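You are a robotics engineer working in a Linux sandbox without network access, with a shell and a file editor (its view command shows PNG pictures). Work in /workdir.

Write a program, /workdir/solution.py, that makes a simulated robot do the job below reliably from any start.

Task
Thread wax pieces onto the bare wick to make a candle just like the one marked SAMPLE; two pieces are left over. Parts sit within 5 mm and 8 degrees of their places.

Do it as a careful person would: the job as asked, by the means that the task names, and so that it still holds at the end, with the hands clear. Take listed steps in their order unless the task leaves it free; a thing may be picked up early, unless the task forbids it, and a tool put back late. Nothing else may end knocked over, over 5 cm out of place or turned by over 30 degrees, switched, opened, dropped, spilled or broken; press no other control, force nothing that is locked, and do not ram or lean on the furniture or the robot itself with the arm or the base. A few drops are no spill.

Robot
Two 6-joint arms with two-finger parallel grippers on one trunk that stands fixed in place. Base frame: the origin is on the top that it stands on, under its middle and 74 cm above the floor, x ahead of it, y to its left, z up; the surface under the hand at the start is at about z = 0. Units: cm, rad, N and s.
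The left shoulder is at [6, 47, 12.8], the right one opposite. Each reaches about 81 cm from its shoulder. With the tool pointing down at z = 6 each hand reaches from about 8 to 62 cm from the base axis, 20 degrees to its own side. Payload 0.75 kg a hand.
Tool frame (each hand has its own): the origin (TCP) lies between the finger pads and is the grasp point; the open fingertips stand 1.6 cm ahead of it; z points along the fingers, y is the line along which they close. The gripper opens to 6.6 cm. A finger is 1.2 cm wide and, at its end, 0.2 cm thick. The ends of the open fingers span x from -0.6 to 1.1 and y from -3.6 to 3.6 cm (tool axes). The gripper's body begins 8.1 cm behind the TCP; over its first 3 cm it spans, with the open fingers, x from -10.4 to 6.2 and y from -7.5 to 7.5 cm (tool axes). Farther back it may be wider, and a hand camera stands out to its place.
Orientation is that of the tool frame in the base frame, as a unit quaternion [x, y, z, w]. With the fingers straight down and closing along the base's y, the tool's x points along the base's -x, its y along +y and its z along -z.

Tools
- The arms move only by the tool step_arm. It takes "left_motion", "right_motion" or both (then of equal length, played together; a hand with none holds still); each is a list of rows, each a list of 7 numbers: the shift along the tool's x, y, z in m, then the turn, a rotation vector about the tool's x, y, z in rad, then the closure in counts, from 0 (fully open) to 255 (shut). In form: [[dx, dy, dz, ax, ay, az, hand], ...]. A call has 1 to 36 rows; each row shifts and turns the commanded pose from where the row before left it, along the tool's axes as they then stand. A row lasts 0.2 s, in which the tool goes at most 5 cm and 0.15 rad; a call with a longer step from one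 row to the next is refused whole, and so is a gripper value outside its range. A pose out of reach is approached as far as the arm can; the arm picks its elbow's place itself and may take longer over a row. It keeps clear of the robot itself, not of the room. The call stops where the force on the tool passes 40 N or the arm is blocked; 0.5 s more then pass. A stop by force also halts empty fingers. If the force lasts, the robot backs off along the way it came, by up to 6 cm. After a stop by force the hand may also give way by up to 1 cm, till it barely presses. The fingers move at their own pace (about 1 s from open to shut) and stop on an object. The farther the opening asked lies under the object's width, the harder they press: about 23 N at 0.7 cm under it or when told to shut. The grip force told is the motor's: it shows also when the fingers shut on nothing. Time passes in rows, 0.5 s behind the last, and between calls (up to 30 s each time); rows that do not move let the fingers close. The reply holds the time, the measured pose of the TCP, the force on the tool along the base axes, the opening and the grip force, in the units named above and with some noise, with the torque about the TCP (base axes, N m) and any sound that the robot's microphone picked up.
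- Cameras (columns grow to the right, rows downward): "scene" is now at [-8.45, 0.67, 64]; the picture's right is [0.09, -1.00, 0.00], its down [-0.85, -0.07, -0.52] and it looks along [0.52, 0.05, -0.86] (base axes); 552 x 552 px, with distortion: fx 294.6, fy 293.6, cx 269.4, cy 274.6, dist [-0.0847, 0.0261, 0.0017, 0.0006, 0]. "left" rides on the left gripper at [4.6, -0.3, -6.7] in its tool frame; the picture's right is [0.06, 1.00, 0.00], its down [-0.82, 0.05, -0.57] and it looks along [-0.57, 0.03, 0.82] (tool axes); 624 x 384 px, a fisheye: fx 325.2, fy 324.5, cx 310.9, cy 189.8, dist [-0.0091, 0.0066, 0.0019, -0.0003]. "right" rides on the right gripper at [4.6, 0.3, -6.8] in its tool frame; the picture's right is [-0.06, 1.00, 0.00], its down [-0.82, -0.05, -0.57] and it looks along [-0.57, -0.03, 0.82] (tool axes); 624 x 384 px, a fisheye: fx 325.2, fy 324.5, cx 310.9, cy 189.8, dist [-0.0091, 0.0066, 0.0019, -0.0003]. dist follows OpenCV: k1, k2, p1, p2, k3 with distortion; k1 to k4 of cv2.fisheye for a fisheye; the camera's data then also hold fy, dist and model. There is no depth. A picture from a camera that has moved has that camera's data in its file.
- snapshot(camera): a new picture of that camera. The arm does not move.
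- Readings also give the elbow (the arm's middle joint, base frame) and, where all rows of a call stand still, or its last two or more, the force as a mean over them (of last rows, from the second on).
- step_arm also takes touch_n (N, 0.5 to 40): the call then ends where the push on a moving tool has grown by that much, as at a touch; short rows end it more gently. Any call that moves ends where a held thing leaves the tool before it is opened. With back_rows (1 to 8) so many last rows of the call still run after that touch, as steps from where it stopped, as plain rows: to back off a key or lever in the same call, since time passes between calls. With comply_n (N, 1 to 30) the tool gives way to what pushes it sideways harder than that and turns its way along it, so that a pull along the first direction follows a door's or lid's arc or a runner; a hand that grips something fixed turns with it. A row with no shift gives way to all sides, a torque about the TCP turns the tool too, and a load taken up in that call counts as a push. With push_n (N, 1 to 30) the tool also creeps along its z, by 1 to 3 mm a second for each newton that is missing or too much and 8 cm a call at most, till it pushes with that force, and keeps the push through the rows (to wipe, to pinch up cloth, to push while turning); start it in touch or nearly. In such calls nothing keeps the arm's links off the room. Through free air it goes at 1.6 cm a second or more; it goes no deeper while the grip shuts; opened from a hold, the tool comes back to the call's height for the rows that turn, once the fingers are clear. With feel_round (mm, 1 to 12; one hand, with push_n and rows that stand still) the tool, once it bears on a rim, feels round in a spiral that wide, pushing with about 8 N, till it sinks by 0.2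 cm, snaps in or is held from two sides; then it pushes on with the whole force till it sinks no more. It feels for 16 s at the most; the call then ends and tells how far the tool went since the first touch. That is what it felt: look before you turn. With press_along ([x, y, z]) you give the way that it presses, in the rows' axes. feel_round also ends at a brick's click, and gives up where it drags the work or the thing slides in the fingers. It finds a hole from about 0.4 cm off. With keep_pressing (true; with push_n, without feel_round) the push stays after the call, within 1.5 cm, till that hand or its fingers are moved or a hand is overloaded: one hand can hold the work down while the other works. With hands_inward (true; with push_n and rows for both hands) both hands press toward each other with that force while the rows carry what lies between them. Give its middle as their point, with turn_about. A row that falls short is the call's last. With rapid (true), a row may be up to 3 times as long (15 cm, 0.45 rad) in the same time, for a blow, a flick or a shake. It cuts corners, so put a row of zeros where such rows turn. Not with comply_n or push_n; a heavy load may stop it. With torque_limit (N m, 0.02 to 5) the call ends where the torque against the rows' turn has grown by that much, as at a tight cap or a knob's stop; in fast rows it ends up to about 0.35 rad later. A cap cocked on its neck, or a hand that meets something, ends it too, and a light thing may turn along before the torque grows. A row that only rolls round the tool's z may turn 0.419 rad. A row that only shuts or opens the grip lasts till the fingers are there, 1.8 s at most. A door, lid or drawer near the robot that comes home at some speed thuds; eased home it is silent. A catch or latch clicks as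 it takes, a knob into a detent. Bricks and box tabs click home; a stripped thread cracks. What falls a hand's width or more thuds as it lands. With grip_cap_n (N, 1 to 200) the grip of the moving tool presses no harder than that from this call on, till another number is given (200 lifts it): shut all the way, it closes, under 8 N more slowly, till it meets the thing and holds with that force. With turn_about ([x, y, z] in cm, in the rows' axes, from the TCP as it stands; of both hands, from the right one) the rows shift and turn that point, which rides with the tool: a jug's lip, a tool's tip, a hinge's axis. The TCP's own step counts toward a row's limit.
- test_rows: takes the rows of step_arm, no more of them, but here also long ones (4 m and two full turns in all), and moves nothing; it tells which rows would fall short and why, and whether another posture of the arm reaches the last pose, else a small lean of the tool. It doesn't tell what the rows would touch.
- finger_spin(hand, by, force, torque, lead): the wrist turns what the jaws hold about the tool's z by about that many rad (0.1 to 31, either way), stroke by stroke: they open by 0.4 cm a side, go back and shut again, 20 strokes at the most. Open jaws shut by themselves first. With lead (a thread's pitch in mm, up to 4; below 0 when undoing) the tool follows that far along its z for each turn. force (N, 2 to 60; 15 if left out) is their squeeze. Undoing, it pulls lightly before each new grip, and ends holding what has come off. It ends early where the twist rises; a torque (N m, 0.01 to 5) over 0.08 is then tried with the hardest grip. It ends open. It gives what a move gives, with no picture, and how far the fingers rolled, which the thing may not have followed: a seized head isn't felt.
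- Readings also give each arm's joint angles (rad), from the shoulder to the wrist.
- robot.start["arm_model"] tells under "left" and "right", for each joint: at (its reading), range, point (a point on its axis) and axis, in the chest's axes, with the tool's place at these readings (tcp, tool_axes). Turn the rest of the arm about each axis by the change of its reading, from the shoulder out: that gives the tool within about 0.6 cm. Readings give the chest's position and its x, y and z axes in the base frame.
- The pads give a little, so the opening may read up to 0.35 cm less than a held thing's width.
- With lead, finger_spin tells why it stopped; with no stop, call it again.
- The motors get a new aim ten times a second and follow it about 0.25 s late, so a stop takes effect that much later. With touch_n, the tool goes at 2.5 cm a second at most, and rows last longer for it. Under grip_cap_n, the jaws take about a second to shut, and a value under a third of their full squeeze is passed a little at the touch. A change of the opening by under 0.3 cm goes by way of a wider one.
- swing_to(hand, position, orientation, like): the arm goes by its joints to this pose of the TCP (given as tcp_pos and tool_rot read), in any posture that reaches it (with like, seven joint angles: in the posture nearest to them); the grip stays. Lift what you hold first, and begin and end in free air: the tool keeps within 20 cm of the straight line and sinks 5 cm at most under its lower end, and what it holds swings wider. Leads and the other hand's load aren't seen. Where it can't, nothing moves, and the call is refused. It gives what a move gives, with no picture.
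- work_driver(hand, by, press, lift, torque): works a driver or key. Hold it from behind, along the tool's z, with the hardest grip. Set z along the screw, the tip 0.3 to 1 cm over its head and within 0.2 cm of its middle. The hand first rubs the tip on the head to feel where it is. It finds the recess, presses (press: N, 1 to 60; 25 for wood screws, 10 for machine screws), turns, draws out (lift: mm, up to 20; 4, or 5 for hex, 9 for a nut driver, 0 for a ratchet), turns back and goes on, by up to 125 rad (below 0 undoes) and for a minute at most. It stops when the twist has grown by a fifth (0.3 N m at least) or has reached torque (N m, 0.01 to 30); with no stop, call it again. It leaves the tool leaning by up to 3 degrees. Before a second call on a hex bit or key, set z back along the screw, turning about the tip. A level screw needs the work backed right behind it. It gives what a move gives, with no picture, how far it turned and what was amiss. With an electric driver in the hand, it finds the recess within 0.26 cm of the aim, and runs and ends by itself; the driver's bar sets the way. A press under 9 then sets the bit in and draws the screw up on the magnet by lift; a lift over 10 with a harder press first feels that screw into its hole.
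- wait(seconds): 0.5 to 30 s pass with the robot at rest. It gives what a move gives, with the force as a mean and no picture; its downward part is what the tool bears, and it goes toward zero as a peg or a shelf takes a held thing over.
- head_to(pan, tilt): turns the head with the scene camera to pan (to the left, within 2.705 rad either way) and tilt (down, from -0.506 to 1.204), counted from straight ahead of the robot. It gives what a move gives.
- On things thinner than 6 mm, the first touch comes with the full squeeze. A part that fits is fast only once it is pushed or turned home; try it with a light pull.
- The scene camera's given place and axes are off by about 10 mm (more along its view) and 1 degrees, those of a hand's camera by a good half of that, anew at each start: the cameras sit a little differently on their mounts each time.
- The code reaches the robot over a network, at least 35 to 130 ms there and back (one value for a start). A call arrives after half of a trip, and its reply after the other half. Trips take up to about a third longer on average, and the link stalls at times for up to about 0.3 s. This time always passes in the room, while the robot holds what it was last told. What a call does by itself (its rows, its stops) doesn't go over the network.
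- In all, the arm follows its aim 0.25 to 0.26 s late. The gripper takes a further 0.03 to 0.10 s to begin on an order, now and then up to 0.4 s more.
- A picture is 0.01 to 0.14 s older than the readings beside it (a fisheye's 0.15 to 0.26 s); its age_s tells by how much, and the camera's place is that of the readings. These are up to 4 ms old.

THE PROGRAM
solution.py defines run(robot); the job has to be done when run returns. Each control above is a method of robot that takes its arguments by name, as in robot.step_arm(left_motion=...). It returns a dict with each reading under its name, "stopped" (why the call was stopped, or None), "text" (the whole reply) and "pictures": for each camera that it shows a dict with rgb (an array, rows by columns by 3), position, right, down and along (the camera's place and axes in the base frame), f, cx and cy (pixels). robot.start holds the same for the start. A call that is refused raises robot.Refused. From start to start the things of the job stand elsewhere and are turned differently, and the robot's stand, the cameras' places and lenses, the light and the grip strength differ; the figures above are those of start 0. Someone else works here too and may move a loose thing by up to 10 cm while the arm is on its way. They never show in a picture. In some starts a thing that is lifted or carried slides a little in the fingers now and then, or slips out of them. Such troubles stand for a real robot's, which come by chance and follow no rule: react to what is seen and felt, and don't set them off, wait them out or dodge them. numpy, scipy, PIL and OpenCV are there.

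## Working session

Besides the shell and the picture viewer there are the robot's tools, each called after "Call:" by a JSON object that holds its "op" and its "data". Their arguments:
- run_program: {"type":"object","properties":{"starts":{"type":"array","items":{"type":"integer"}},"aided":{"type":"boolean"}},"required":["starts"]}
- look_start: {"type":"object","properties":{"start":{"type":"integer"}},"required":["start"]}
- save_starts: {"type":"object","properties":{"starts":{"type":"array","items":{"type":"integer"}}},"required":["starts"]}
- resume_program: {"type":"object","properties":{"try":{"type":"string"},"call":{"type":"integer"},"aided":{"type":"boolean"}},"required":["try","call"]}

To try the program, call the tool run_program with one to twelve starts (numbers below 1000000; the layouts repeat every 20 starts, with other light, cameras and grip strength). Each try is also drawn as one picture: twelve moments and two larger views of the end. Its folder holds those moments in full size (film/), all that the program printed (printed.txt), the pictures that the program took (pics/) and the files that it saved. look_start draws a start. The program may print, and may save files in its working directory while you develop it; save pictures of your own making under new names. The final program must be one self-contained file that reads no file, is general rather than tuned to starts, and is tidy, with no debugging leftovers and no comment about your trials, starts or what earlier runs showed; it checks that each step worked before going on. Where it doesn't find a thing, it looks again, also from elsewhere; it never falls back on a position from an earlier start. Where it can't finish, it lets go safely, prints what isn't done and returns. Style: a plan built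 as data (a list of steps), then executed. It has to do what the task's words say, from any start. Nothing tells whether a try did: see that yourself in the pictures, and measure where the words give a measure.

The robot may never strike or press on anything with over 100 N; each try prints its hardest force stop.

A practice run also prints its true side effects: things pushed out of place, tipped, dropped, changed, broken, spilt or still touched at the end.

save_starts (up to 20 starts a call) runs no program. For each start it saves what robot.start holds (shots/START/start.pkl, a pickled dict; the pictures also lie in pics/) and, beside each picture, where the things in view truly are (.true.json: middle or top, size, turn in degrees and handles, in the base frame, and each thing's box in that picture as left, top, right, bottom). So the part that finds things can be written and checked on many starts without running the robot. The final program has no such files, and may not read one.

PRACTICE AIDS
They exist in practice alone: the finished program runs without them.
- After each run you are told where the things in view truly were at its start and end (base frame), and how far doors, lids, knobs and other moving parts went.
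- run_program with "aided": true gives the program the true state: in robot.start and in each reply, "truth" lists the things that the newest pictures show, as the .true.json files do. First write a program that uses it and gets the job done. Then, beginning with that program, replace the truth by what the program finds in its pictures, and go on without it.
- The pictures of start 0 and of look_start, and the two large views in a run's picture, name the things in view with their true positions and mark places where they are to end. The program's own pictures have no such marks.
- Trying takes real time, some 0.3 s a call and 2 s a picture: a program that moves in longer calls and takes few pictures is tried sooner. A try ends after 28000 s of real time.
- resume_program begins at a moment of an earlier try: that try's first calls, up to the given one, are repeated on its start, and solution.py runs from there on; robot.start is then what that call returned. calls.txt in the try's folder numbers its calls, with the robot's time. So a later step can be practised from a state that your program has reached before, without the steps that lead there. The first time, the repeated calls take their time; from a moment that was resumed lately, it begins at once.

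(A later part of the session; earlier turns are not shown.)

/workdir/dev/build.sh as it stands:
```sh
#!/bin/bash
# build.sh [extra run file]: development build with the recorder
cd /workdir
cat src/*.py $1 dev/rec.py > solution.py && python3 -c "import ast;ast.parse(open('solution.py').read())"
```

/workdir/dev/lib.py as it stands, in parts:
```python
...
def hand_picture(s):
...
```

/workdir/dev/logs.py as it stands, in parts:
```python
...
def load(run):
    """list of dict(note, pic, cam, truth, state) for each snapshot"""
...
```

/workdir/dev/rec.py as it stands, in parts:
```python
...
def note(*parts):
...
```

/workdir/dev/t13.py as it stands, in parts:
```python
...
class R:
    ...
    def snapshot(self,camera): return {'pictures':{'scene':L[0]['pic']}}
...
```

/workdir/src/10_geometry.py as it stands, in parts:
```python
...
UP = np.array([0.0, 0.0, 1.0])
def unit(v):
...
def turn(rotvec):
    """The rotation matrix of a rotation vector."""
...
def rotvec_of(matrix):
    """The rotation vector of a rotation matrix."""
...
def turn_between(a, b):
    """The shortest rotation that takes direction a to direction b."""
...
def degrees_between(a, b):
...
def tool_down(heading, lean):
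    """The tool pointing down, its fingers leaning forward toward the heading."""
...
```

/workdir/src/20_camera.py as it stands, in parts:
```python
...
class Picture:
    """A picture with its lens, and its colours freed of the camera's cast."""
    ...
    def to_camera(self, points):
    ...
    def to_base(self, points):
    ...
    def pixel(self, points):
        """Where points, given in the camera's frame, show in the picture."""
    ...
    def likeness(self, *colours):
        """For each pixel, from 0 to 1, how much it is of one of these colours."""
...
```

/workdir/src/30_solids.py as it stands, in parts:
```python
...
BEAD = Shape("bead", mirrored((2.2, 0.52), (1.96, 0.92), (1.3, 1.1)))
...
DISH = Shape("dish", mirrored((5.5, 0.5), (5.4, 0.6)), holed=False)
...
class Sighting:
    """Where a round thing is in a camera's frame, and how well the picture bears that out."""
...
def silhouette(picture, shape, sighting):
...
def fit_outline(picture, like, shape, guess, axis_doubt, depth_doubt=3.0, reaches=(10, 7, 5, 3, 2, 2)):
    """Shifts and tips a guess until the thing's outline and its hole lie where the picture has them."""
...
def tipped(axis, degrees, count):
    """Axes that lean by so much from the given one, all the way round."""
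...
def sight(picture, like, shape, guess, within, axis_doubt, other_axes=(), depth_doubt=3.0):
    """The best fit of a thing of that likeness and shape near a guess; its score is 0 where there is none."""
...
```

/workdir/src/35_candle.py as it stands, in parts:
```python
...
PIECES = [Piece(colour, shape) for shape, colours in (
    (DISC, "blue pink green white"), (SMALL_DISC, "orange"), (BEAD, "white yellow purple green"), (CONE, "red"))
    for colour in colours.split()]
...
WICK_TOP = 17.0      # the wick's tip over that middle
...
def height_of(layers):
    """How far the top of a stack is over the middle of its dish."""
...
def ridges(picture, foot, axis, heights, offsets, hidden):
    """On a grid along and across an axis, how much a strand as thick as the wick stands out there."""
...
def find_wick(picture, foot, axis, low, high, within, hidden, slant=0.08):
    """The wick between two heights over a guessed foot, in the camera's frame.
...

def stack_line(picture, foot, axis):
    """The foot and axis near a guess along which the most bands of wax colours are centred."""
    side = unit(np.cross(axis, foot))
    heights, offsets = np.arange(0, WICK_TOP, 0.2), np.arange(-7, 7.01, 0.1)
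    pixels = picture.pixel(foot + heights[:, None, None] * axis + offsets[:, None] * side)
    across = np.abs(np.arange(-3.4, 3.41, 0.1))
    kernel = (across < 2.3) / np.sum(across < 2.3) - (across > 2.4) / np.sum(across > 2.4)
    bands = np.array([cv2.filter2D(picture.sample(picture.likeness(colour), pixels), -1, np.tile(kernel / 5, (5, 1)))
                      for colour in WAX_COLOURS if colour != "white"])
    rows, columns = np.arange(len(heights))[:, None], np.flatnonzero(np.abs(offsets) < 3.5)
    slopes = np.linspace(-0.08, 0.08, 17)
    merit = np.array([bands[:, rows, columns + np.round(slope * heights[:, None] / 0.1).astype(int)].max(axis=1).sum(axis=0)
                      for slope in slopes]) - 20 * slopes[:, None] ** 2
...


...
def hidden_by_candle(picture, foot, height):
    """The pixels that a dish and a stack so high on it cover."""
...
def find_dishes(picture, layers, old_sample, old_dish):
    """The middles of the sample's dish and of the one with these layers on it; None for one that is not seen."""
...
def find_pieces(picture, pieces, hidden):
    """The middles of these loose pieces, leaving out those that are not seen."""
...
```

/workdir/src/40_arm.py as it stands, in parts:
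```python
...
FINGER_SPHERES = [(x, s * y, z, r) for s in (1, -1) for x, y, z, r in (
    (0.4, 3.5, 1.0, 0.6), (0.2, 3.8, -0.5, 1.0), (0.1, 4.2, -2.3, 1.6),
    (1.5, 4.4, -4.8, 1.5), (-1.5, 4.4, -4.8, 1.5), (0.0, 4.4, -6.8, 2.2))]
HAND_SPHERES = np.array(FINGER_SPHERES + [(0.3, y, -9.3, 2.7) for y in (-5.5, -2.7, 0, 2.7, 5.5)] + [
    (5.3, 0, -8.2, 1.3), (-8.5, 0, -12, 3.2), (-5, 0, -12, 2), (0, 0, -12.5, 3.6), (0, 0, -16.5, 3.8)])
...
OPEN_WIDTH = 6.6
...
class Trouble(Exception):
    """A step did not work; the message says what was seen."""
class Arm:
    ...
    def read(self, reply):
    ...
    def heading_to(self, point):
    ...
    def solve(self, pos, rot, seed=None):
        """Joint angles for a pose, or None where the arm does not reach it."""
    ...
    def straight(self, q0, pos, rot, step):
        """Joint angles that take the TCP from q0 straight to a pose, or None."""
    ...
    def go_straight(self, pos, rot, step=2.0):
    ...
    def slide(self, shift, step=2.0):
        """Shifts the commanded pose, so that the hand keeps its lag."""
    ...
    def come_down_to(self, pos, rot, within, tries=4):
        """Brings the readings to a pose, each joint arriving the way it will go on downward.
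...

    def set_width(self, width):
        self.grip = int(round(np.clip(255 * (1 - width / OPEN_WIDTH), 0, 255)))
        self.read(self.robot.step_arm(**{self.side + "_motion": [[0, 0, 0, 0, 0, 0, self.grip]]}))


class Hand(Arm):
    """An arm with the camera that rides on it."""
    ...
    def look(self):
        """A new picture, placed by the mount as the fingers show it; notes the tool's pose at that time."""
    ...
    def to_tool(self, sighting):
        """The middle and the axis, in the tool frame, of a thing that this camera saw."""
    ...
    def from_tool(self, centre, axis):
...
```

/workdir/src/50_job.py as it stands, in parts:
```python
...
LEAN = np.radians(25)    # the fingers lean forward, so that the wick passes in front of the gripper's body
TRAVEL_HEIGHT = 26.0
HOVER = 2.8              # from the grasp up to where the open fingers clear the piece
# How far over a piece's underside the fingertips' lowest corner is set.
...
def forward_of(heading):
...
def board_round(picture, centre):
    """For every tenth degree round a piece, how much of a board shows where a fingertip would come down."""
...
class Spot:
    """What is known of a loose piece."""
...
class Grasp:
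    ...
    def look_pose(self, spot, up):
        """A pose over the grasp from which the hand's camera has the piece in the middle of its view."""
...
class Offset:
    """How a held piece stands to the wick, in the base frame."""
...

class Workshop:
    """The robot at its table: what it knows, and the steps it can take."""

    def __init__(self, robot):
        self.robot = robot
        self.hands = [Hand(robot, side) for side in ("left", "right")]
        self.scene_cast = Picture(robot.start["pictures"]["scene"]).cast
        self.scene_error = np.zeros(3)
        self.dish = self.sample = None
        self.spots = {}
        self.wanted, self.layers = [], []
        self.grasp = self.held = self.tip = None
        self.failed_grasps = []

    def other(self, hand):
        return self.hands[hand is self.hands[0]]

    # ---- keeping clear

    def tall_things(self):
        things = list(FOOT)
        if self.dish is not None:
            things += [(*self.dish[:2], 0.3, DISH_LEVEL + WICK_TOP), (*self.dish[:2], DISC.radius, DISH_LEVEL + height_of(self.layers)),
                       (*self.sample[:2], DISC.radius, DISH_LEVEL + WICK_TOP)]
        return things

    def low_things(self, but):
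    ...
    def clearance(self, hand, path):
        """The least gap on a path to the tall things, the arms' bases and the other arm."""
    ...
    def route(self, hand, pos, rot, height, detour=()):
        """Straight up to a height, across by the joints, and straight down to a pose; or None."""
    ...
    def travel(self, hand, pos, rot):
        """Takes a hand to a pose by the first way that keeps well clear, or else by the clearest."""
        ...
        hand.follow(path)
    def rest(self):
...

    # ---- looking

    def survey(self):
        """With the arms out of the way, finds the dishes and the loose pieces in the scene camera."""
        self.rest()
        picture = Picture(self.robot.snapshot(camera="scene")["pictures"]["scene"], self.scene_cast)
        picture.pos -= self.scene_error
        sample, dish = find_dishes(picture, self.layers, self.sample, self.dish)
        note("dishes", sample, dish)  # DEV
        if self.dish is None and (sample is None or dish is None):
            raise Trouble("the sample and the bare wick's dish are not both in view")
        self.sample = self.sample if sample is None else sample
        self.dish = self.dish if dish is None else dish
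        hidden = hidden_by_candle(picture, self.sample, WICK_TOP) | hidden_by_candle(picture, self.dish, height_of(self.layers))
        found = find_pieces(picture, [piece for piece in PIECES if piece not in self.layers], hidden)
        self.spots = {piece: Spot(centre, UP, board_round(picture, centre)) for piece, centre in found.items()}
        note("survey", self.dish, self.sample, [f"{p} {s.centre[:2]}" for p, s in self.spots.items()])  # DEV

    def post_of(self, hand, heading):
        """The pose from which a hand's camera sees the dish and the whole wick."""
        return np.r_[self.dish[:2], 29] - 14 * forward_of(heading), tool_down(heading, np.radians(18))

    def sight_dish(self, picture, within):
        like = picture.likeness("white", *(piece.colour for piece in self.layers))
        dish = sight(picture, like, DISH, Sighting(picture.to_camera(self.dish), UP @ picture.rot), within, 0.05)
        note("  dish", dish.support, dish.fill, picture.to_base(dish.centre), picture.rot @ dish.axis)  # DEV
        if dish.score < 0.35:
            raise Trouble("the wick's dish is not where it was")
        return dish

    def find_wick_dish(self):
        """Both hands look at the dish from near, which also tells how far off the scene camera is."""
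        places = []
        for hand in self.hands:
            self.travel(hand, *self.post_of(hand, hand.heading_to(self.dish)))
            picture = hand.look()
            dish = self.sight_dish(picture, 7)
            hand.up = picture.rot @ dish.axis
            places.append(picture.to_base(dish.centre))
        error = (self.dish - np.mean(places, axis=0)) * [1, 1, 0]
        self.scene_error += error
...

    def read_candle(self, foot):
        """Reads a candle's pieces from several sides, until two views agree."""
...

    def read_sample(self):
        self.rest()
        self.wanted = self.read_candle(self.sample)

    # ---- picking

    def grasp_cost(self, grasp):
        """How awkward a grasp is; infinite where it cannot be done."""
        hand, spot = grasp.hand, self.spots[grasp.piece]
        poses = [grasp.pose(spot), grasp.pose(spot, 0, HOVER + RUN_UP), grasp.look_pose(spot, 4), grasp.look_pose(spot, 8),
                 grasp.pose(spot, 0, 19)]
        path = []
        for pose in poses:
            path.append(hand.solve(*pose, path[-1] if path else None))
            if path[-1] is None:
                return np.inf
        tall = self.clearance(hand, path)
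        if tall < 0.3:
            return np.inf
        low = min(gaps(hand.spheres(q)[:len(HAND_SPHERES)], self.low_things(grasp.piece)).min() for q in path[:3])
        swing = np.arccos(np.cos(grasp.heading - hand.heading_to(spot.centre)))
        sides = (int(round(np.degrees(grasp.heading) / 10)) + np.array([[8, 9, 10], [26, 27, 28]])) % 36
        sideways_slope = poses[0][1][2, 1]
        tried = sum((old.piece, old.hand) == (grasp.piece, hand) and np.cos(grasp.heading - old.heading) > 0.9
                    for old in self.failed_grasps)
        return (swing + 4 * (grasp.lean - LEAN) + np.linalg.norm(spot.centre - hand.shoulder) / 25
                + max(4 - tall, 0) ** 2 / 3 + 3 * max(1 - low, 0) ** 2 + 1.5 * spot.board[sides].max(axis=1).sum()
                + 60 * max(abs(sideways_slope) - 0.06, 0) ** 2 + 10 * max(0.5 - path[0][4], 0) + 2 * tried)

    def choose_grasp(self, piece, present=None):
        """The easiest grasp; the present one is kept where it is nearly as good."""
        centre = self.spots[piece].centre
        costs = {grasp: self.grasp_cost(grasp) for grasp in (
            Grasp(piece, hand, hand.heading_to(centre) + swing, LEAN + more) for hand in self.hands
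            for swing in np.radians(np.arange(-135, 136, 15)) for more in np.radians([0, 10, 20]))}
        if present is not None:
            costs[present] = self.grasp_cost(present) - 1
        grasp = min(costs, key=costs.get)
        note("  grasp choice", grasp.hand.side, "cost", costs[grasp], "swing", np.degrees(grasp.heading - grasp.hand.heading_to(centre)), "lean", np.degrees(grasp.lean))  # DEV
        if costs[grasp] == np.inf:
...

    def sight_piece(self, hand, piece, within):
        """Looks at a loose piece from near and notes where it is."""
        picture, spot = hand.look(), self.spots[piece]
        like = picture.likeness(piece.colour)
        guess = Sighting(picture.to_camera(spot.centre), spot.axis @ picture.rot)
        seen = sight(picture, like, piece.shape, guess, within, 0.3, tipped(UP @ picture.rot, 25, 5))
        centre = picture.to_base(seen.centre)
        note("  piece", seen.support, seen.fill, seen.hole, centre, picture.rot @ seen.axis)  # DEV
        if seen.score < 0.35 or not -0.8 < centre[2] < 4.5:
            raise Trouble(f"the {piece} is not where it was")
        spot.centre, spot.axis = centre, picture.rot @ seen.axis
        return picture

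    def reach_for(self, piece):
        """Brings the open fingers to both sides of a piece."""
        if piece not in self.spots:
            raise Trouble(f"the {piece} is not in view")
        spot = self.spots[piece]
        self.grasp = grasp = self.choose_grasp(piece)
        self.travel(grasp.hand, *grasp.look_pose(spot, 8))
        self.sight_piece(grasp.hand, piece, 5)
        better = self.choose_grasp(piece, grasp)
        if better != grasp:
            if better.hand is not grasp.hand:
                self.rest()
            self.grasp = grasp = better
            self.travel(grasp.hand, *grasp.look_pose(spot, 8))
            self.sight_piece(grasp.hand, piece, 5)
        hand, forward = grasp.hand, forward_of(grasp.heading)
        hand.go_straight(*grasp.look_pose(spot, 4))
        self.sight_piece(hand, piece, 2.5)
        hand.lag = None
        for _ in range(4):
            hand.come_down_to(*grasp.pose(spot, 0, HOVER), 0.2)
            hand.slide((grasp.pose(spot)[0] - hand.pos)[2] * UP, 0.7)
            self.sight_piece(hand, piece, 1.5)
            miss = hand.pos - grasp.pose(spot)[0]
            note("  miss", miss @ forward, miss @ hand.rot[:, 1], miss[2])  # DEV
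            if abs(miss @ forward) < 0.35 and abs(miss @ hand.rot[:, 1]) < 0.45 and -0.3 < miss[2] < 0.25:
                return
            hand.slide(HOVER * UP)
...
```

View /workdir/v/m.png

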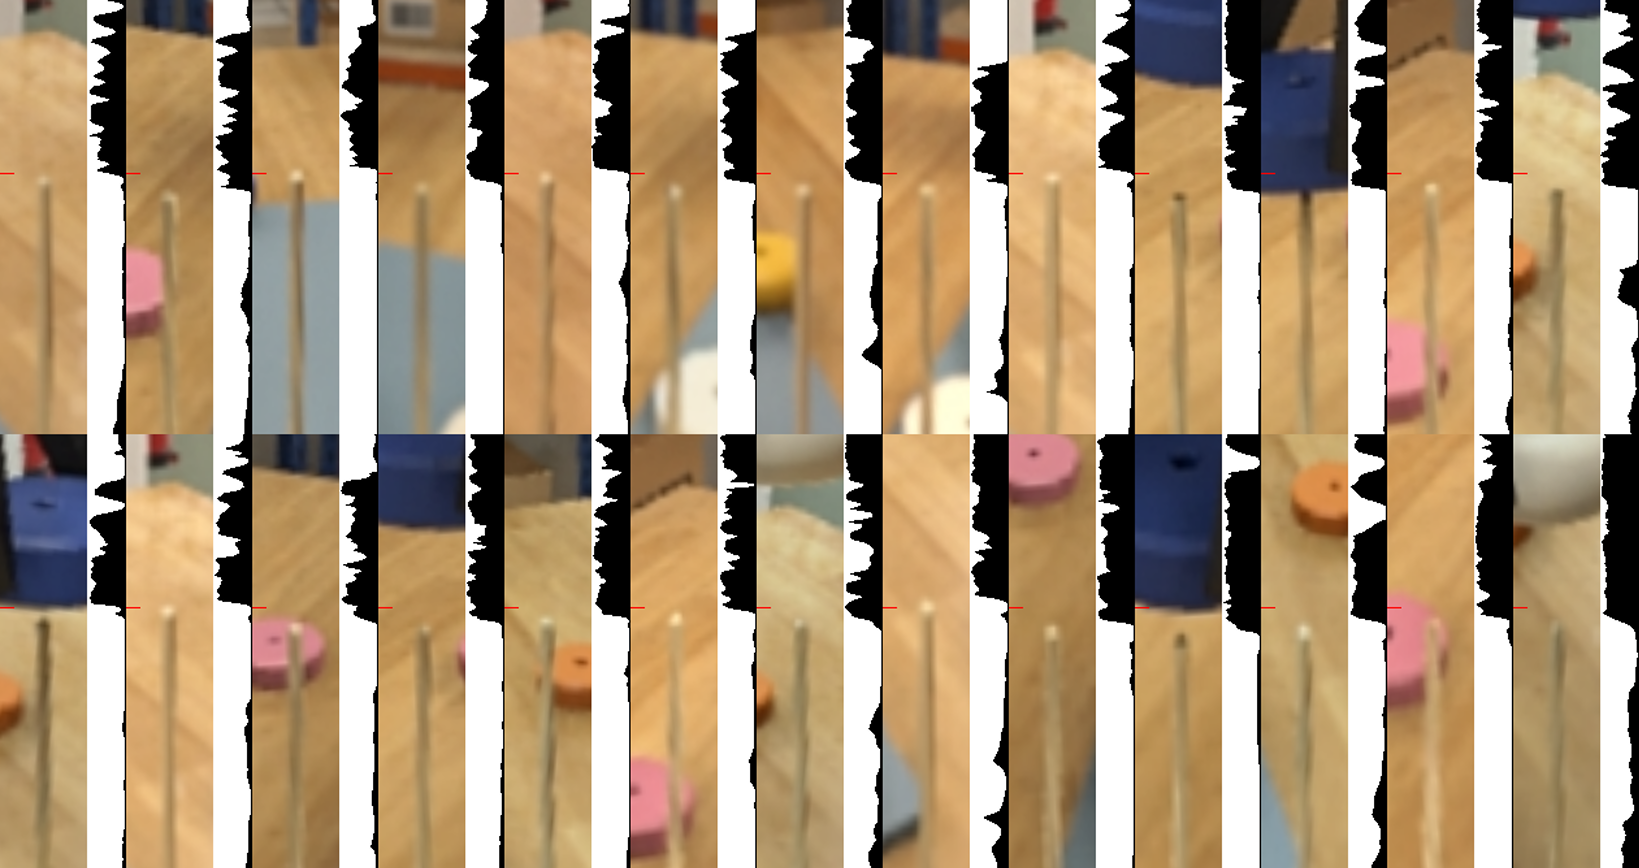

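```bash
cd /workdir; cp -r src src_old1; python3 - <<'E'
import re
p='src/35_candle.py';s=open(p).read()
s=s.replace('''def stack_line(picture''','''def wick_axis(picture, foot, axis, low):
    """The way from a dish's middle to its wick's tip, and how plainly the wick stands out."""
    nothing = np.zeros(picture.light.shape, np.float32)
    normal, plain = find_wick(picture, foot, axis, low, WICK_TOP - 0.8, 1.6, nothing)
    start, axis = foot - normal * (normal @ foot), unit(axis - normal * (normal @ axis))
    heights = np.arange(max(low, WICK_TOP - 4), WICK_TOP + 2, 0.04)
    response = ridges(picture, start, axis, heights, np.arange(-0.06, 0.07, 0.03), nothing)[0].max(axis=1)
    total = np.cumsum(response - 0.65)
    ray = unit(start + (heights[np.argmax(total - np.minimum.accumulate(total))] - 0.15) * axis)
    tip = ray * (ray @ foot - np.sqrt(max(WICK_TOP ** 2 - np.sum(np.cross(ray, foot) ** 2), 0)))
    return unit(tip - foot), plain


def stack_line(picture''')
open(p,'w').write(s)
E
cd dev; cat > t18.py <<'E'
from logs import *; from lib import *
def cases():
    for r in ('008_start0','008_start1'):
        L=load(r);D=np.array(L[0]['truth']['wick dish']['centre'])
        k=[s for s in L if s['after'] and s['after'][0].startswith('dish ')]
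        for s in k[:3]+[x for x in k if x['call'] in (33,111,45)]: yield r,s,D
for r,s,D in cases():
    P=hand_picture(s);like=P.likeness('white')
    d=Sighting(P.to_camera([*D[:2],1.25]),UP@P.rot);o=[]
    d=sight(P,like,DISH,d,4,.01)
    for _ in range(3):
        a,q=wick_axis(P,d.centre,d.axis,1);o+=[P.to_base(d.centre),P.rot@a]
        d=fit_outline(P,like,DISH,Sighting(d.centre,a),.002,reaches=(3,2,2))
    print(r,s['call'],s['cam'],'%.2f %.2f'%(q,d.score),*o,P.to_base(d.centre+17*d.axis))
E
python3 t18.py
```

```text
008_start0 5 left 0.74 0.88 [27.89  5.43  0.8 ] [0.05 0.02 1.  ] [27.88  5.55  0.95] [0.04 0.03 1.  ] [27.9   5.52  0.9 ] [0.05 0.03 1.  ] [28.66  5.99 17.88]
008_start0 7 right 0.78 0.84 [31.    6.74  1.23] [-0.05 -0.02  1.  ] [30.67  6.23  1.69] [-0.05 -0.03  1.  ] [30.67  6.23  1.68] [-0.05 -0.03  1.  ] [29.84  5.78 18.66]
008_start0 29 right 0.83 0.87 [30.73  6.7   1.89] [-0.06 -0.04  1.  ] [30.55  6.55  1.88] [-0.05 -0.03  1.  ] [30.52  6.5   1.98] [-0.05 -0.03  1.  ] [29.65  5.93 18.91]
008_start0 33 right 0.82 0.81 [30.63  6.63  1.99] [-0.12 -0.14  0.98] [30.75  6.77  1.56] [-0.11 -0.12  0.99] [30.84  6.99  1.  ] [-0.1  -0.11  0.99] [29.14  5.13 17.97]
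008_start0 45 right 0.82 0.88 [30.81  6.89  1.7 ] [-0.11 -0.12  0.99] [30.85  7.01  1.03] [-0.09 -0.09  0.99] [30.77  6.88  1.25] [-0.09 -0.1   0.99] [29.2   5.23 18.03]
008_start1 5 left 0.74 0.82 [28.   -8.93  0.6 ] [-0.04  0.01  1.  ] [27.98 -8.98  0.45] [-0.04 -0.    1.  ] [27.98 -8.98  0.48] [-0.04  0.    1.  ] [27.39 -8.98 17.46]
008_start1 7 right 0.82 0.88 [27.31 -7.4   1.4 ] [-0.05 -0.02  1.  ] [27.35 -7.27  1.18] [-0.04 -0.01  1.  ] [27.32 -7.32  1.25] [-0.04 -0.01  1.  ] [26.6  -7.55 18.22]
008_start1 25 left 0.68 0.84 [28.07 -8.95  0.81] [-0.05  0.02  1.  ] [27.79 -8.51  1.13] [-0.05  0.02  1.  ] [27.77 -8.46  1.22] [-0.05  0.02  1.  ] [26.89 -8.08 18.14]
008_start1 33 left 0.68 0.84 [28.09 -8.98  0.77] [-0.05  0.02  1.  ] [27.86 -8.7   0.97] [-0.04  0.01  1.  ] [27.76 -8.51  1.2 ] [-0.05  0.02  1.  ] [26.91 -8.18 18.18]
008_start1 111 left 0.76 0.85 [28.13 -8.9   0.84] [-0.08  0.06  1.  ] [27.91 -8.61  0.88] [-0.06  0.04  1.  ] [27.87 -8.54  1.01] [-0.07  0.05  1.  ] [26.74 -7.76 17.92]
```

```bash
cd /workdir; python3 - <<'E'
p='src/50_job.py';s=open(p).read()
head=s[:s.index('class Workshop:')]
keep_clear=s[s.index('    # ---- keeping clear'):s.index('    # ---- looking')]
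read_candle=s[s.index('    def read_candle'):s.index('    def read_sample')]
picking=s[s.index('    # ---- picking'):s.index('    def sight_piece')]
new=head+'''class Workshop:
    """The robot at its table: what it knows, and the steps it can take."""

    def __init__(self, robot):
        self.robot = robot
        self.hands = [Hand(robot, side) for side in ("left", "right")]
        self.scene_cast = Picture(robot.start["pictures"]["scene"]).cast
        self.scene_error = np.zeros(3)
        self.head = robot.start["head pan, tilt"]
        self.dish = self.sample = None
        self.spots = {}
        self.wanted, self.layers = [], []
        self.grasp = self.origin = None
        self.held = None            # the held piece's middle and axis in the tool frame
        self.heading = None         # the holding hand's heading at the wick
        self.tip = None             # the wick's tip by the holding hand's readings
        self.watched_tip = None     # and by those of the watching hand
        self.failed_grasps = []

    def other(self, hand):
        return self.hands[hand is self.hands[0]]

'''+keep_clear+'''    # ---- looking

    def scene_picture(self):
        picture = Picture(self.robot.snapshot(camera="scene")["pictures"]["scene"], self.scene_cast)
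        picture.pos -= self.scene_error
        return picture

    def loose_pieces(self, picture):
        """The loose pieces in a picture, and the pixels that the two candles hide."""
        hidden = (hidden_by_candle(picture, self.sample, WICK_TOP)
                  | hidden_by_candle(picture, self.dish, height_of(self.layers) + BEAD.height))
        found = find_pieces(picture, [piece for piece in PIECES if piece not in self.layers], hidden)
        return {piece: Spot(centre, UP, board_round(picture, centre)) for piece, centre in found.items()}, hidden

    def survey(self):
        """With the arms out of the way, finds the dishes and the loose pieces in the scene camera."""
        self.rest()
        picture = self.scene_picture()
        sample, dish = find_dishes(picture, self.layers, self.sample, self.dish)
        note("dishes", sample, dish)  # DEV
        if self.dish is None and (sample is None or dish is None):
            raise Trouble("the sample and the bare wick's dish are not both in view")
        self.sample, self.dish = (new if old is None or new is not None and np.linalg.norm(new - old) > 1.5 else old
                                  for old, new in ((self.sample, sample), (self.dish, dish)))
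        spots, hidden = self.loose_pieces(picture)
        for piece, spot in self.spots.items():
            if picture.sample(ndimage.maximum_filter(hidden, 9).astype(float), picture.pixel(picture.to_camera([spot.centre])))[0]:
                spots[piece] = spot
        self.spots = spots
        note("survey", [f"{p} {s.centre[:2].round()}" for p, s in self.spots.items()])  # DEV

    def post_of(self, point, heading):
        """The pose from which a hand's camera sees a place on the table and a wick standing there."""
        return np.r_[point[:2], 29] - 15 * forward_of(heading), tool_down(heading, np.radians(18))

    def sight_wick(self, hand, within):
        """Gives the dish's middle as a hand sees it, and notes how the wick's upright looks to that hand."""
        picture = hand.look()
        like = picture.likeness("white", *(piece.colour for piece in self.layers))
        dish = sight(picture, like, DISH, Sighting(picture.to_camera(self.dish), hand.up @ picture.rot), within, 0.05)
        if dish.score < 0.35:
            note("  dish", dish.support, dish.fill)  # DEV
            raise Trouble("the wick's dish is not where it was")
        axis, plain = wick_axis(picture, dish.centre, hand.up @ picture.rot, height_of(self.layers) + 0.3)
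        note("  dish", dish.support, dish.fill, picture.to_base(dish.centre), picture.rot @ axis, "wick", plain)  # DEV
        if plain < 0.3 or degrees_between(picture.rot @ axis, UP) > 9:
            raise Trouble("no upright wick shows on the dish")
        hand.up = picture.rot @ axis
        return picture.to_base(dish.centre)

    def find_wick_dish(self):
        """Both hands look at the dish from near, which also tells how far off the scene camera is."""
        places = []
        for hand in self.hands:
            self.travel(hand, *self.post_of(self.dish, hand.heading_to(self.dish)))
            places.append(self.sight_wick(hand, 7))
        error = (self.dish - np.mean(places, axis=0)) * [1, 1, 0]
        self.scene_error += error
        self.dish, self.sample, self.spots = self.dish - error, self.sample - error, {}

'''+read_candle+'''    def read_sample(self):
        self.rest()
        self.wanted = self.read_candle(self.sample)

    def other_views(self):
        """Pictures of the table with the head turned, and then from the hands."""
        for pan in (0.6, -0.6):
            self.robot.head_to(pan=pan, tilt=self.head[1])
            picture = self.scene_picture()
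            self.robot.head_to(pan=self.head[0], tilt=self.head[1])
            yield picture
        for hand in self.hands:
            side = np.sign(hand.shoulder[1])
            for point in (self.dish, self.sample, (8, side * 5), (50, side * 25), (40, side * 55), (0, side * 20)):
                pose = self.post_of(point, hand.heading_to(point))
                q = hand.solve(*pose)
                if q is not None and self.clearance(hand, [q]) > 2:
                    self.travel(hand, *pose)
                    yield hand.look()
            self.rest()

    def find(self, piece):
        """Finds a piece on the table or, failing that, on the wick."""
        self.survey()
        if self.held is not None or piece in self.spots:
            return
        if self.grasp is not None and self.grasp.piece == piece and self.read_candle(self.dish) == self.layers + [piece]:
            self.layers.append(piece)
            return
        self.rest()
        for picture in self.other_views():
            spot = self.loose_pieces(picture)[0].get(piece)
            if spot is not None:
                self.spots[piece] = spot
                self.rest()
                return
        raise Trouble(f"the {piece} is nowhere in view")

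'''+picking+'''    def sight_piece(self, hand, piece, within):
        """Looks at a loose piece from near and notes where it is."""
        picture, spot = hand.look(), self.spots[piece]
        like = picture.likeness(piece.colour)
        guess = Sighting(picture.to_camera(spot.centre), spot.axis @ picture.rot)
        seen = sight(picture, like, piece.shape, guess, within, 0.3, tipped(UP @ picture.rot, 25, 5))
        centre = picture.to_base(seen.centre)
        note("  piece", seen.support, seen.fill, seen.hole, centre, picture.rot @ seen.axis)  # DEV
        if seen.score < 0.35 or not -0.8 < centre[2] < 4.5:
            del self.spots[piece]
            raise Trouble(f"the {piece} is not where it was")
        spot.centre, spot.axis = centre, picture.rot @ seen.axis

    def reach_for(self, piece):
        """Brings the open fingers to both sides of a piece."""
        spot = self.spots[piece]
        self.grasp = grasp = self.choose_grasp(piece)
        self.travel(grasp.hand, *grasp.look_pose(spot, 8))
        self.sight_piece(grasp.hand, piece, 5)
        better = self.choose_grasp(piece, grasp)
        if better != grasp:
            if better.hand is not grasp.hand:
                self.rest()
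            self.grasp = grasp = better
            self.travel(grasp.hand, *grasp.look_pose(spot, 8))
            self.sight_piece(grasp.hand, piece, 5)
        hand, forward = grasp.hand, forward_of(grasp.heading)
        hand.go_straight(*grasp.look_pose(spot, 4))
        self.sight_piece(hand, piece, 2.5)
        self.failed_grasps.append(grasp)
        hand.lag = None
        for _ in range(4):
            hand.come_down_to(*grasp.pose(spot, 0, HOVER), 0.2)
            hand.slide((grasp.pose(spot)[0] - hand.pos)[2] * UP, 0.7)
            self.sight_piece(hand, piece, 1.5)
            miss = hand.pos - grasp.pose(spot)[0]
            note("  miss", miss @ forward, miss @ hand.rot[:, 1], miss[2])  # DEV
            if abs(miss @ forward) < 0.35 and abs(miss @ hand.rot[:, 1]) < 0.45 and -0.3 < miss[2] < 0.25:
                return
            hand.slide(HOVER * UP)
        raise Trouble(f"the fingers do not get round the {piece}")

    def sight_held(self, piece):
        """Looks at the piece in the fingers and notes how it sits there."""
        hand = self.grasp.hand
        picture = hand.look()
        guess = hand.from_tool(*self.held)
        seen = sight(picture, picture.likeness(piece.colour), piece.shape, guess, 1.5, 0.3, tipped(guess.axis, 25, 4))
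        note("  held", seen.support, seen.fill, seen.hole, *hand.to_tool(seen), hand.width)  # DEV
        if seen.score < 0.25 or not hand.holds(piece.shape):
            raise Trouble(f"the {piece} is not between the fingers")
        self.held = hand.to_tool(seen)
        return picture, seen

    def take(self, piece):
        hand, self.origin = self.grasp.hand, self.spots.pop(piece)
        self.held = (self.origin.centre - hand.pos) @ hand.rot * [1, 0, 1], self.origin.axis @ hand.rot
        hand.set_width(0)
        hand.slide(4 * UP, 1.0)
        self.sight_held(piece)

    def put_down(self):
        """Lays the held piece back where it came from, as level as the arm can hold it."""
        hand, (centre, axis) = self.grasp.hand, self.held
        start = self.grasp.pose(self.origin)[1]
        levelling = rotvec_of(turn_between(start @ axis, UP))
        for part in (1, 0.7, 0.4, 0):
            rot = turn(part * levelling) @ start
            rise = self.grasp.piece.shape.radius * np.linalg.norm((rot @ axis)[:2]) + 0.3
            pos = self.origin.centre + rise * UP - rot @ centre
            q = hand.solve(pos, rot)
            if q is not None and self.clearance(hand, [q]) > 0.5 and self.route(hand, pos, rot, 21) is not None:
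                break
        self.travel(hand, pos + 3 * UP, rot)
        hand.slide((pos - hand.pos)[2] * UP, 0.7)
        self.open_hand()

    def open_hand(self):
        self.grasp.hand.set_width(OPEN_WIDTH)
        self.held = None

    def sits_well(self, piece):
        """Whether the hand can still thread the piece as it sits in the fingers."""
        try:
            self.sight_held(piece)
            self.choose_heading(piece)
        except Trouble:
            return False
        return True

    def get_clear(self, piece):
        """Parks both arms; a piece that sits badly in the fingers is laid down, and empty fingers are opened."""
        if self.held is not None:
            self.grasp.hand.stand()
            if not self.grasp.hand.holds(piece.shape, 2.0):
                self.open_hand()
        self.rest()
        if self.held is not None and not self.sits_well(piece):
            self.put_down()
            self.rest()

    # ---- threading

    def level_pose(self, piece, mouth, heading):
        """The pose that holds the piece level with the lower mouth of its hole at that point."""
        centre, axis = self.held
        rot = tool_down(heading, LEAN)
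        rot = turn_between(rot @ axis, self.grasp.hand.up) @ rot
        return mouth - rot @ (centre - axis * piece.shape.height / 2), rot

    def depth(self, piece):
        """How far down the wick the hand can take the piece: to the stack, or till the wick's tip nears the hand."""
        centre, axis = self.held
        lengths = np.arange(0, WICK_TOP - height_of(self.layers) - 0.25, 0.05)
        tips = centre + (lengths[:, None] - piece.shape.height / 2) * axis
        body = HAND_SPHERES[len(FINGER_SPHERES):]
        near = (np.linalg.norm(tips[:, None] - body[:, :3], axis=2) - body[:, 3]).min(axis=1) < 0.2
        return lengths[np.argmax(near) if near.any() else -1]

    def choose_heading(self, piece):
        """The heading in which the arm most easily follows the piece down the wick."""
        hand, tip, depth = self.grasp.hand, self.dish + WICK_TOP * UP, self.depth(piece)
        headings = []
        for swing in np.radians([0, 20, -20, 40, -40]):
            heading = hand.heading_to(self.dish) + swing
            top = hand.solve(*self.level_pose(piece, tip + WATCH_GAP * UP, heading))
            path = None if top is None else hand.straight(top, *self.level_pose(piece, tip - (depth + 1) * UP, heading), 1.5)
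            if path is not None:
                headings.append((abs(swing) + 4 * max(0.5 - min(q[4] for q in path), 0), heading))
        note("  heading", len(headings), "depth", depth, "fall", WICK_TOP - height_of(self.layers) - depth)  # DEV
        if not headings or WICK_TOP - height_of(self.layers) - depth > LONGEST_SLIDE:
            raise Trouble(f"the {piece} sits askew in the fingers")
        return min(headings)[1]

    def choose_post(self, watcher):
        """Where the free hand watches from: across the holder's own line of sight, and clear of everything."""
        posts = []
        for swing in np.radians(np.arange(-60, 61, 10)):
            heading = watcher.heading_to(self.dish) + swing
            q = watcher.solve(*self.post_of(self.dish, heading))
            if q is not None:
                angle = np.arccos(np.cos(heading - self.heading))
                posts.append((abs(swing) + 6 * abs(angle - np.radians(118)) - min(self.clearance(watcher, [q]), 4), heading))
        return self.post_of(self.dish, min(posts)[1])

    def carry(self, piece):
        """Holds the piece level over the wick, with the other hand watching."""
        hand, watcher = self.grasp.hand, self.other(self.grasp.hand)
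        self.heading, self.tip = self.choose_heading(piece), self.dish + WICK_TOP * UP
        self.travel(hand, *self.level_pose(piece, self.tip + WATCH_GAP * UP, self.heading))
        self.travel(watcher, *self.choose_post(watcher))

    def measure(self, piece):
        """The held piece's offset from the wick, each camera telling the part across its own view."""
        hand, watcher, shape = self.grasp.hand, self.other(self.grasp.hand), piece.shape
        low, high = height_of(self.layers) + 0.3, WICK_TOP - 0.2
        own, held = self.sight_held(piece)
        mouth = own.to_base(held.centre - held.axis * shape.height / 2)
        own_normal, own_plain = find_wick(own, own.to_camera(self.tip - WICK_TOP * hand.up), hand.up @ own.rot,
                                          low, high, 2.2, silhouette(own, shape, held))
        own_normal = own.rot @ own_normal
        tip = self.tip - own_normal * (own_normal @ (self.tip - own.pos))

        side = watcher.look()
        side_tip, side_up = side.to_camera(self.watched_tip), watcher.up @ side.rot
        guess = Sighting(side_tip + (own.to_base(held.centre) - tip) @ side.rot,
                         unit(side_up + (own.rot @ held.axis - hand.up) @ side.rot))
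        seen = sight(side, side.likeness(piece.colour), shape, guess, 2.5, 0.02, depth_doubt=0.03)
        side_normal, side_plain = find_wick(side, side_tip - WICK_TOP * side_up, side_up, low, high, 0.6,
                                            silhouette(side, shape, seen), 0.005)
        side_mouth = seen.centre - seen.axis * shape.height / 2

        aside = np.linalg.solve([side.rot @ side_normal, own_normal, UP], [side_normal @ side_mouth, own_normal @ (mouth - own.pos), 0])
        rough, ray = side.rot @ (side_mouth - side_tip), side.rot @ side_mouth
        gap = rough[2] + ray[2] * (aside - rough)[:2] @ ray[:2] / (ray[:2] @ ray[:2])
        note("  measure", seen.support, seen.fill, seen.hole, "wick", side_plain, own_plain, "rough", rough, "aside", aside[:2], "gap", gap, "tilt", np.degrees(own_normal @ own.rot @ held.axis), "tip", mouth - aside - gap * UP)  # DEV
        if seen.score < 0.15:
            raise Trouble(f"the watching camera does not find the {piece}")
        if min(side_plain, own_plain) < 0.25:
            raise Trouble("the wick does not show under the piece")
        self.tip = mouth - aside - gap * UP
        return Offset(aside, float(gap))

    def align(self, piece):
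        """Brings the hole from well over the wick to just over its tip."""
        hand, watcher = self.grasp.hand, self.other(self.grasp.hand)
        self.watched_tip = self.sight_wick(watcher, 4) + WICK_TOP * watcher.up
        hand.lag = None
        for attempt in range(9):
            offset = self.measure(piece)
            level = degrees_between(hand.rot @ self.held[1], hand.up) < 4
            if attempt and level and np.linalg.norm(offset.aside) < 0.13 + 0.01 * attempt and offset.gap < 1.0:
                return offset
            pos, rot = self.level_pose(piece, self.tip + 0.6 * UP, self.heading)
            if not attempt:
                hand.come_down_to(pos + 1.2 * UP, rot, 0, 1)
            hand.come_down_to(pos, rot, 0.1, 3)
        raise Trouble(f"the {piece} does not come to rest over the wick")

    def try_on(self, piece):
        """Lowers the piece a little at a time; gives its offset once the wick is in the hole, else None."""
        hand = self.grasp.hand
        offset = self.align(piece)
        axis, trailing = self.held[1], (hand.pos - hand.aim_pos)[2]
        for gap in (-0.35, -1.3):
            hand.slide((gap - offset.gap) * UP, 0.4)
            held_up = (hand.pos - hand.aim_pos)[2] - trailing
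            offset = self.measure(piece)
            note("  try on", gap, "held up", held_up, "turned", degrees_between(axis, self.held[1]))  # DEV
            if held_up > 0.5 or offset.gap > gap + 0.55 or degrees_between(axis, self.held[1]) > 7:
                return None
        return offset

    def thread(self, piece):
        """Sets the piece on the wick and lowers it to the stack."""
        hand = self.grasp.hand
        for _ in range(3):
            offset = self.try_on(piece)
            if offset is not None:
                hand.slide(-max(self.depth(piece) + offset.gap, 0) * UP, 1.0)
                return
            hand.slide((WATCH_GAP + 1) * UP)
            self.sight_held(piece)
            self.choose_heading(piece)
        raise Trouble(f"the wick does not enter the {piece}")

    def let_go(self, piece):
        """Opens the fingers, lifts them off the wick and checks that the piece lies on the stack."""
        hand, watcher = self.grasp.hand, self.other(self.grasp.hand)
        self.open_hand()
        hand.slide((self.tip[2] + WATCH_GAP + 0.5 - hand.pos[2]) * UP, 2.5)
        picture = watcher.look()
        middle = self.watched_tip - (WICK_TOP - height_of(self.layers) - piece.shape.height / 2) * watcher.up
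        guess = Sighting(picture.to_camera(middle), watcher.up @ picture.rot)
        seen = sight(picture, picture.likeness(piece.colour), replace(piece.shape, holed=False), guess, 2, 0.05, depth_doubt=0.03)
        note("  top", seen.support, seen.fill, picture.rot @ (seen.centre - guess.centre))  # DEV
        if seen.score < 0.3 or np.linalg.norm(seen.centre - guess.centre) > 1.0:
            raise Trouble(f"the {piece} does not show on top of the stack")
        self.layers.append(piece)

    def check_candle(self):
        self.rest()
        layers = self.read_candle(self.dish)
        if layers != self.wanted:
            raise Trouble("the candle reads " + ", ".join(map(str, layers)))
'''
new=new.replace('''HOVER = 2.8 ''','''WATCH_GAP = 4.0          # so far over the wick, a held piece leaves its tip in view
LONGEST_SLIDE = 5.5      # how far a piece may be left to slide down the wick by itself
HOVER = 2.8 ''')
open(p,'w').write(new)

p='src/40_arm.py';s=open(p).read()
s=s.replace('''    def set_width(self, width):
        self.grip = int(round(np.clip(255 * (1 - width / OPEN_WIDTH), 0, 255)))
        self.read(self.robot.step_arm(**{self.side + "_motion": [[0, 0, 0, 0, 0, 0, self.grip]]}))
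''','''    def stand(self):
        self.read(self.robot.step_arm(**{self.side + "_motion": [[0, 0, 0, 0, 0, 0, self.grip]]}))

    def set_width(self, width):
        self.grip = int(round(255 * (1 - width / OPEN_WIDTH)))
        self.stand()

    def holds(self, shape, within=0.6):
        return abs(self.width + 0.15 - 2 * shape.radius) < within
''')
open(p,'w').write(s)

open('src/60_plan.py','w').write('''

# ------------------------------------------------------------------ the plan

MOST_SETBACKS = 8    # for one piece


@dataclass(frozen=True)
class Step:
    """One of the workshop's actions, for one piece or for the job as a whole."""
    action: str
    piece: Piece = None
    needs_empty_hand: bool = False

    def is_due(self, shop):
        return self.piece not in shop.layers and not (self.needs_empty_hand and shop.held is not None)

    def do(self, shop):
        getattr(shop, self.action)(*([self.piece] if self.piece else []))


OPENING = [Step("survey"), Step("find_wick_dish"), Step("read_sample")]
CLOSING = [Step("check_candle"), Step("rest")]


def plan_for(pieces):
    return [step for piece in pieces for step in (
        Step("get_clear", piece),
        Step("find", piece),
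        Step("reach_for", piece, needs_empty_hand=True),
        Step("take", piece, needs_empty_hand=True),
        Step("carry", piece),
        Step("thread", piece),
        Step("let_go", piece),
    )] + CLOSING


def execute(shop, plan):
    """Does the steps in order. After a setback, the steps for that piece begin anew. Tells whether all were done."""
    at, setbacks = 0, []
    while at < len(plan):
        step = plan[at]
        try:
            if step.is_due(shop):
                note("==", step.action, step.piece)  # DEV
                step.do(shop)
            at += 1
        except (Trouble, shop.robot.Refused) as trouble:
            print(f"{step.action}: {trouble}")
            note("TROUBLE", step.action, trouble)  # DEV
            setbacks.append(step.piece)
            if setbacks.count(step.piece) >= MOST_SETBACKS:
                return False
            at = [other.piece for other in plan].index(step.piece)
    return True


def give_up(shop):
    """Lays down what is held, parks the arms and says what is left undone."""
    for action in ([shop.put_down] if shop.held is not None else []) + [shop.rest]:
        try:
            action()
        except (Trouble, shop.robot.Refused) as trouble:
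            print(trouble)
    missing = [str(piece) for piece in shop.wanted if piece not in shop.layers]
    if not shop.wanted:
        print("Not done: the sample could not be read, so nothing is threaded.")
    elif missing:
        print("Not done: still to be threaded are the " + ", the ".join(missing) + ".")
    else:
        print("Not done: the finished candle could not be confirmed to match the sample.")


def run(robot):
    shop = Workshop(robot)
    if execute(shop, OPENING) and execute(shop, plan_for(shop.wanted)):
        print("The candle matches the sample.")
    else:
        give_up(shop)
''')
E
dev/build.sh; python3 -c "
import pickle;s=pickle.load(open('shots/0/start.pkl','rb'));print([k for k in s]);print(s['head pan, tilt'])"
```

```text
['stopped', 'text', 'clock', 'left_tcp_pos', 'left_tool_rot', 'left_wrist_force', 'left_moment', 'left_width', 'left_grip_force', 'left_joint angles', 'left_elbow', 'right_tcp_pos', 'right_tool_rot', 'right_wrist_force', 'right_moment', 'right_width', 'right_grip_force', 'right_joint angles', 'right_elbow', 'chest position', 'chest axes', 'head pan, tilt', 'pictures', 'arm_model']
[0.087, 1.026]
```

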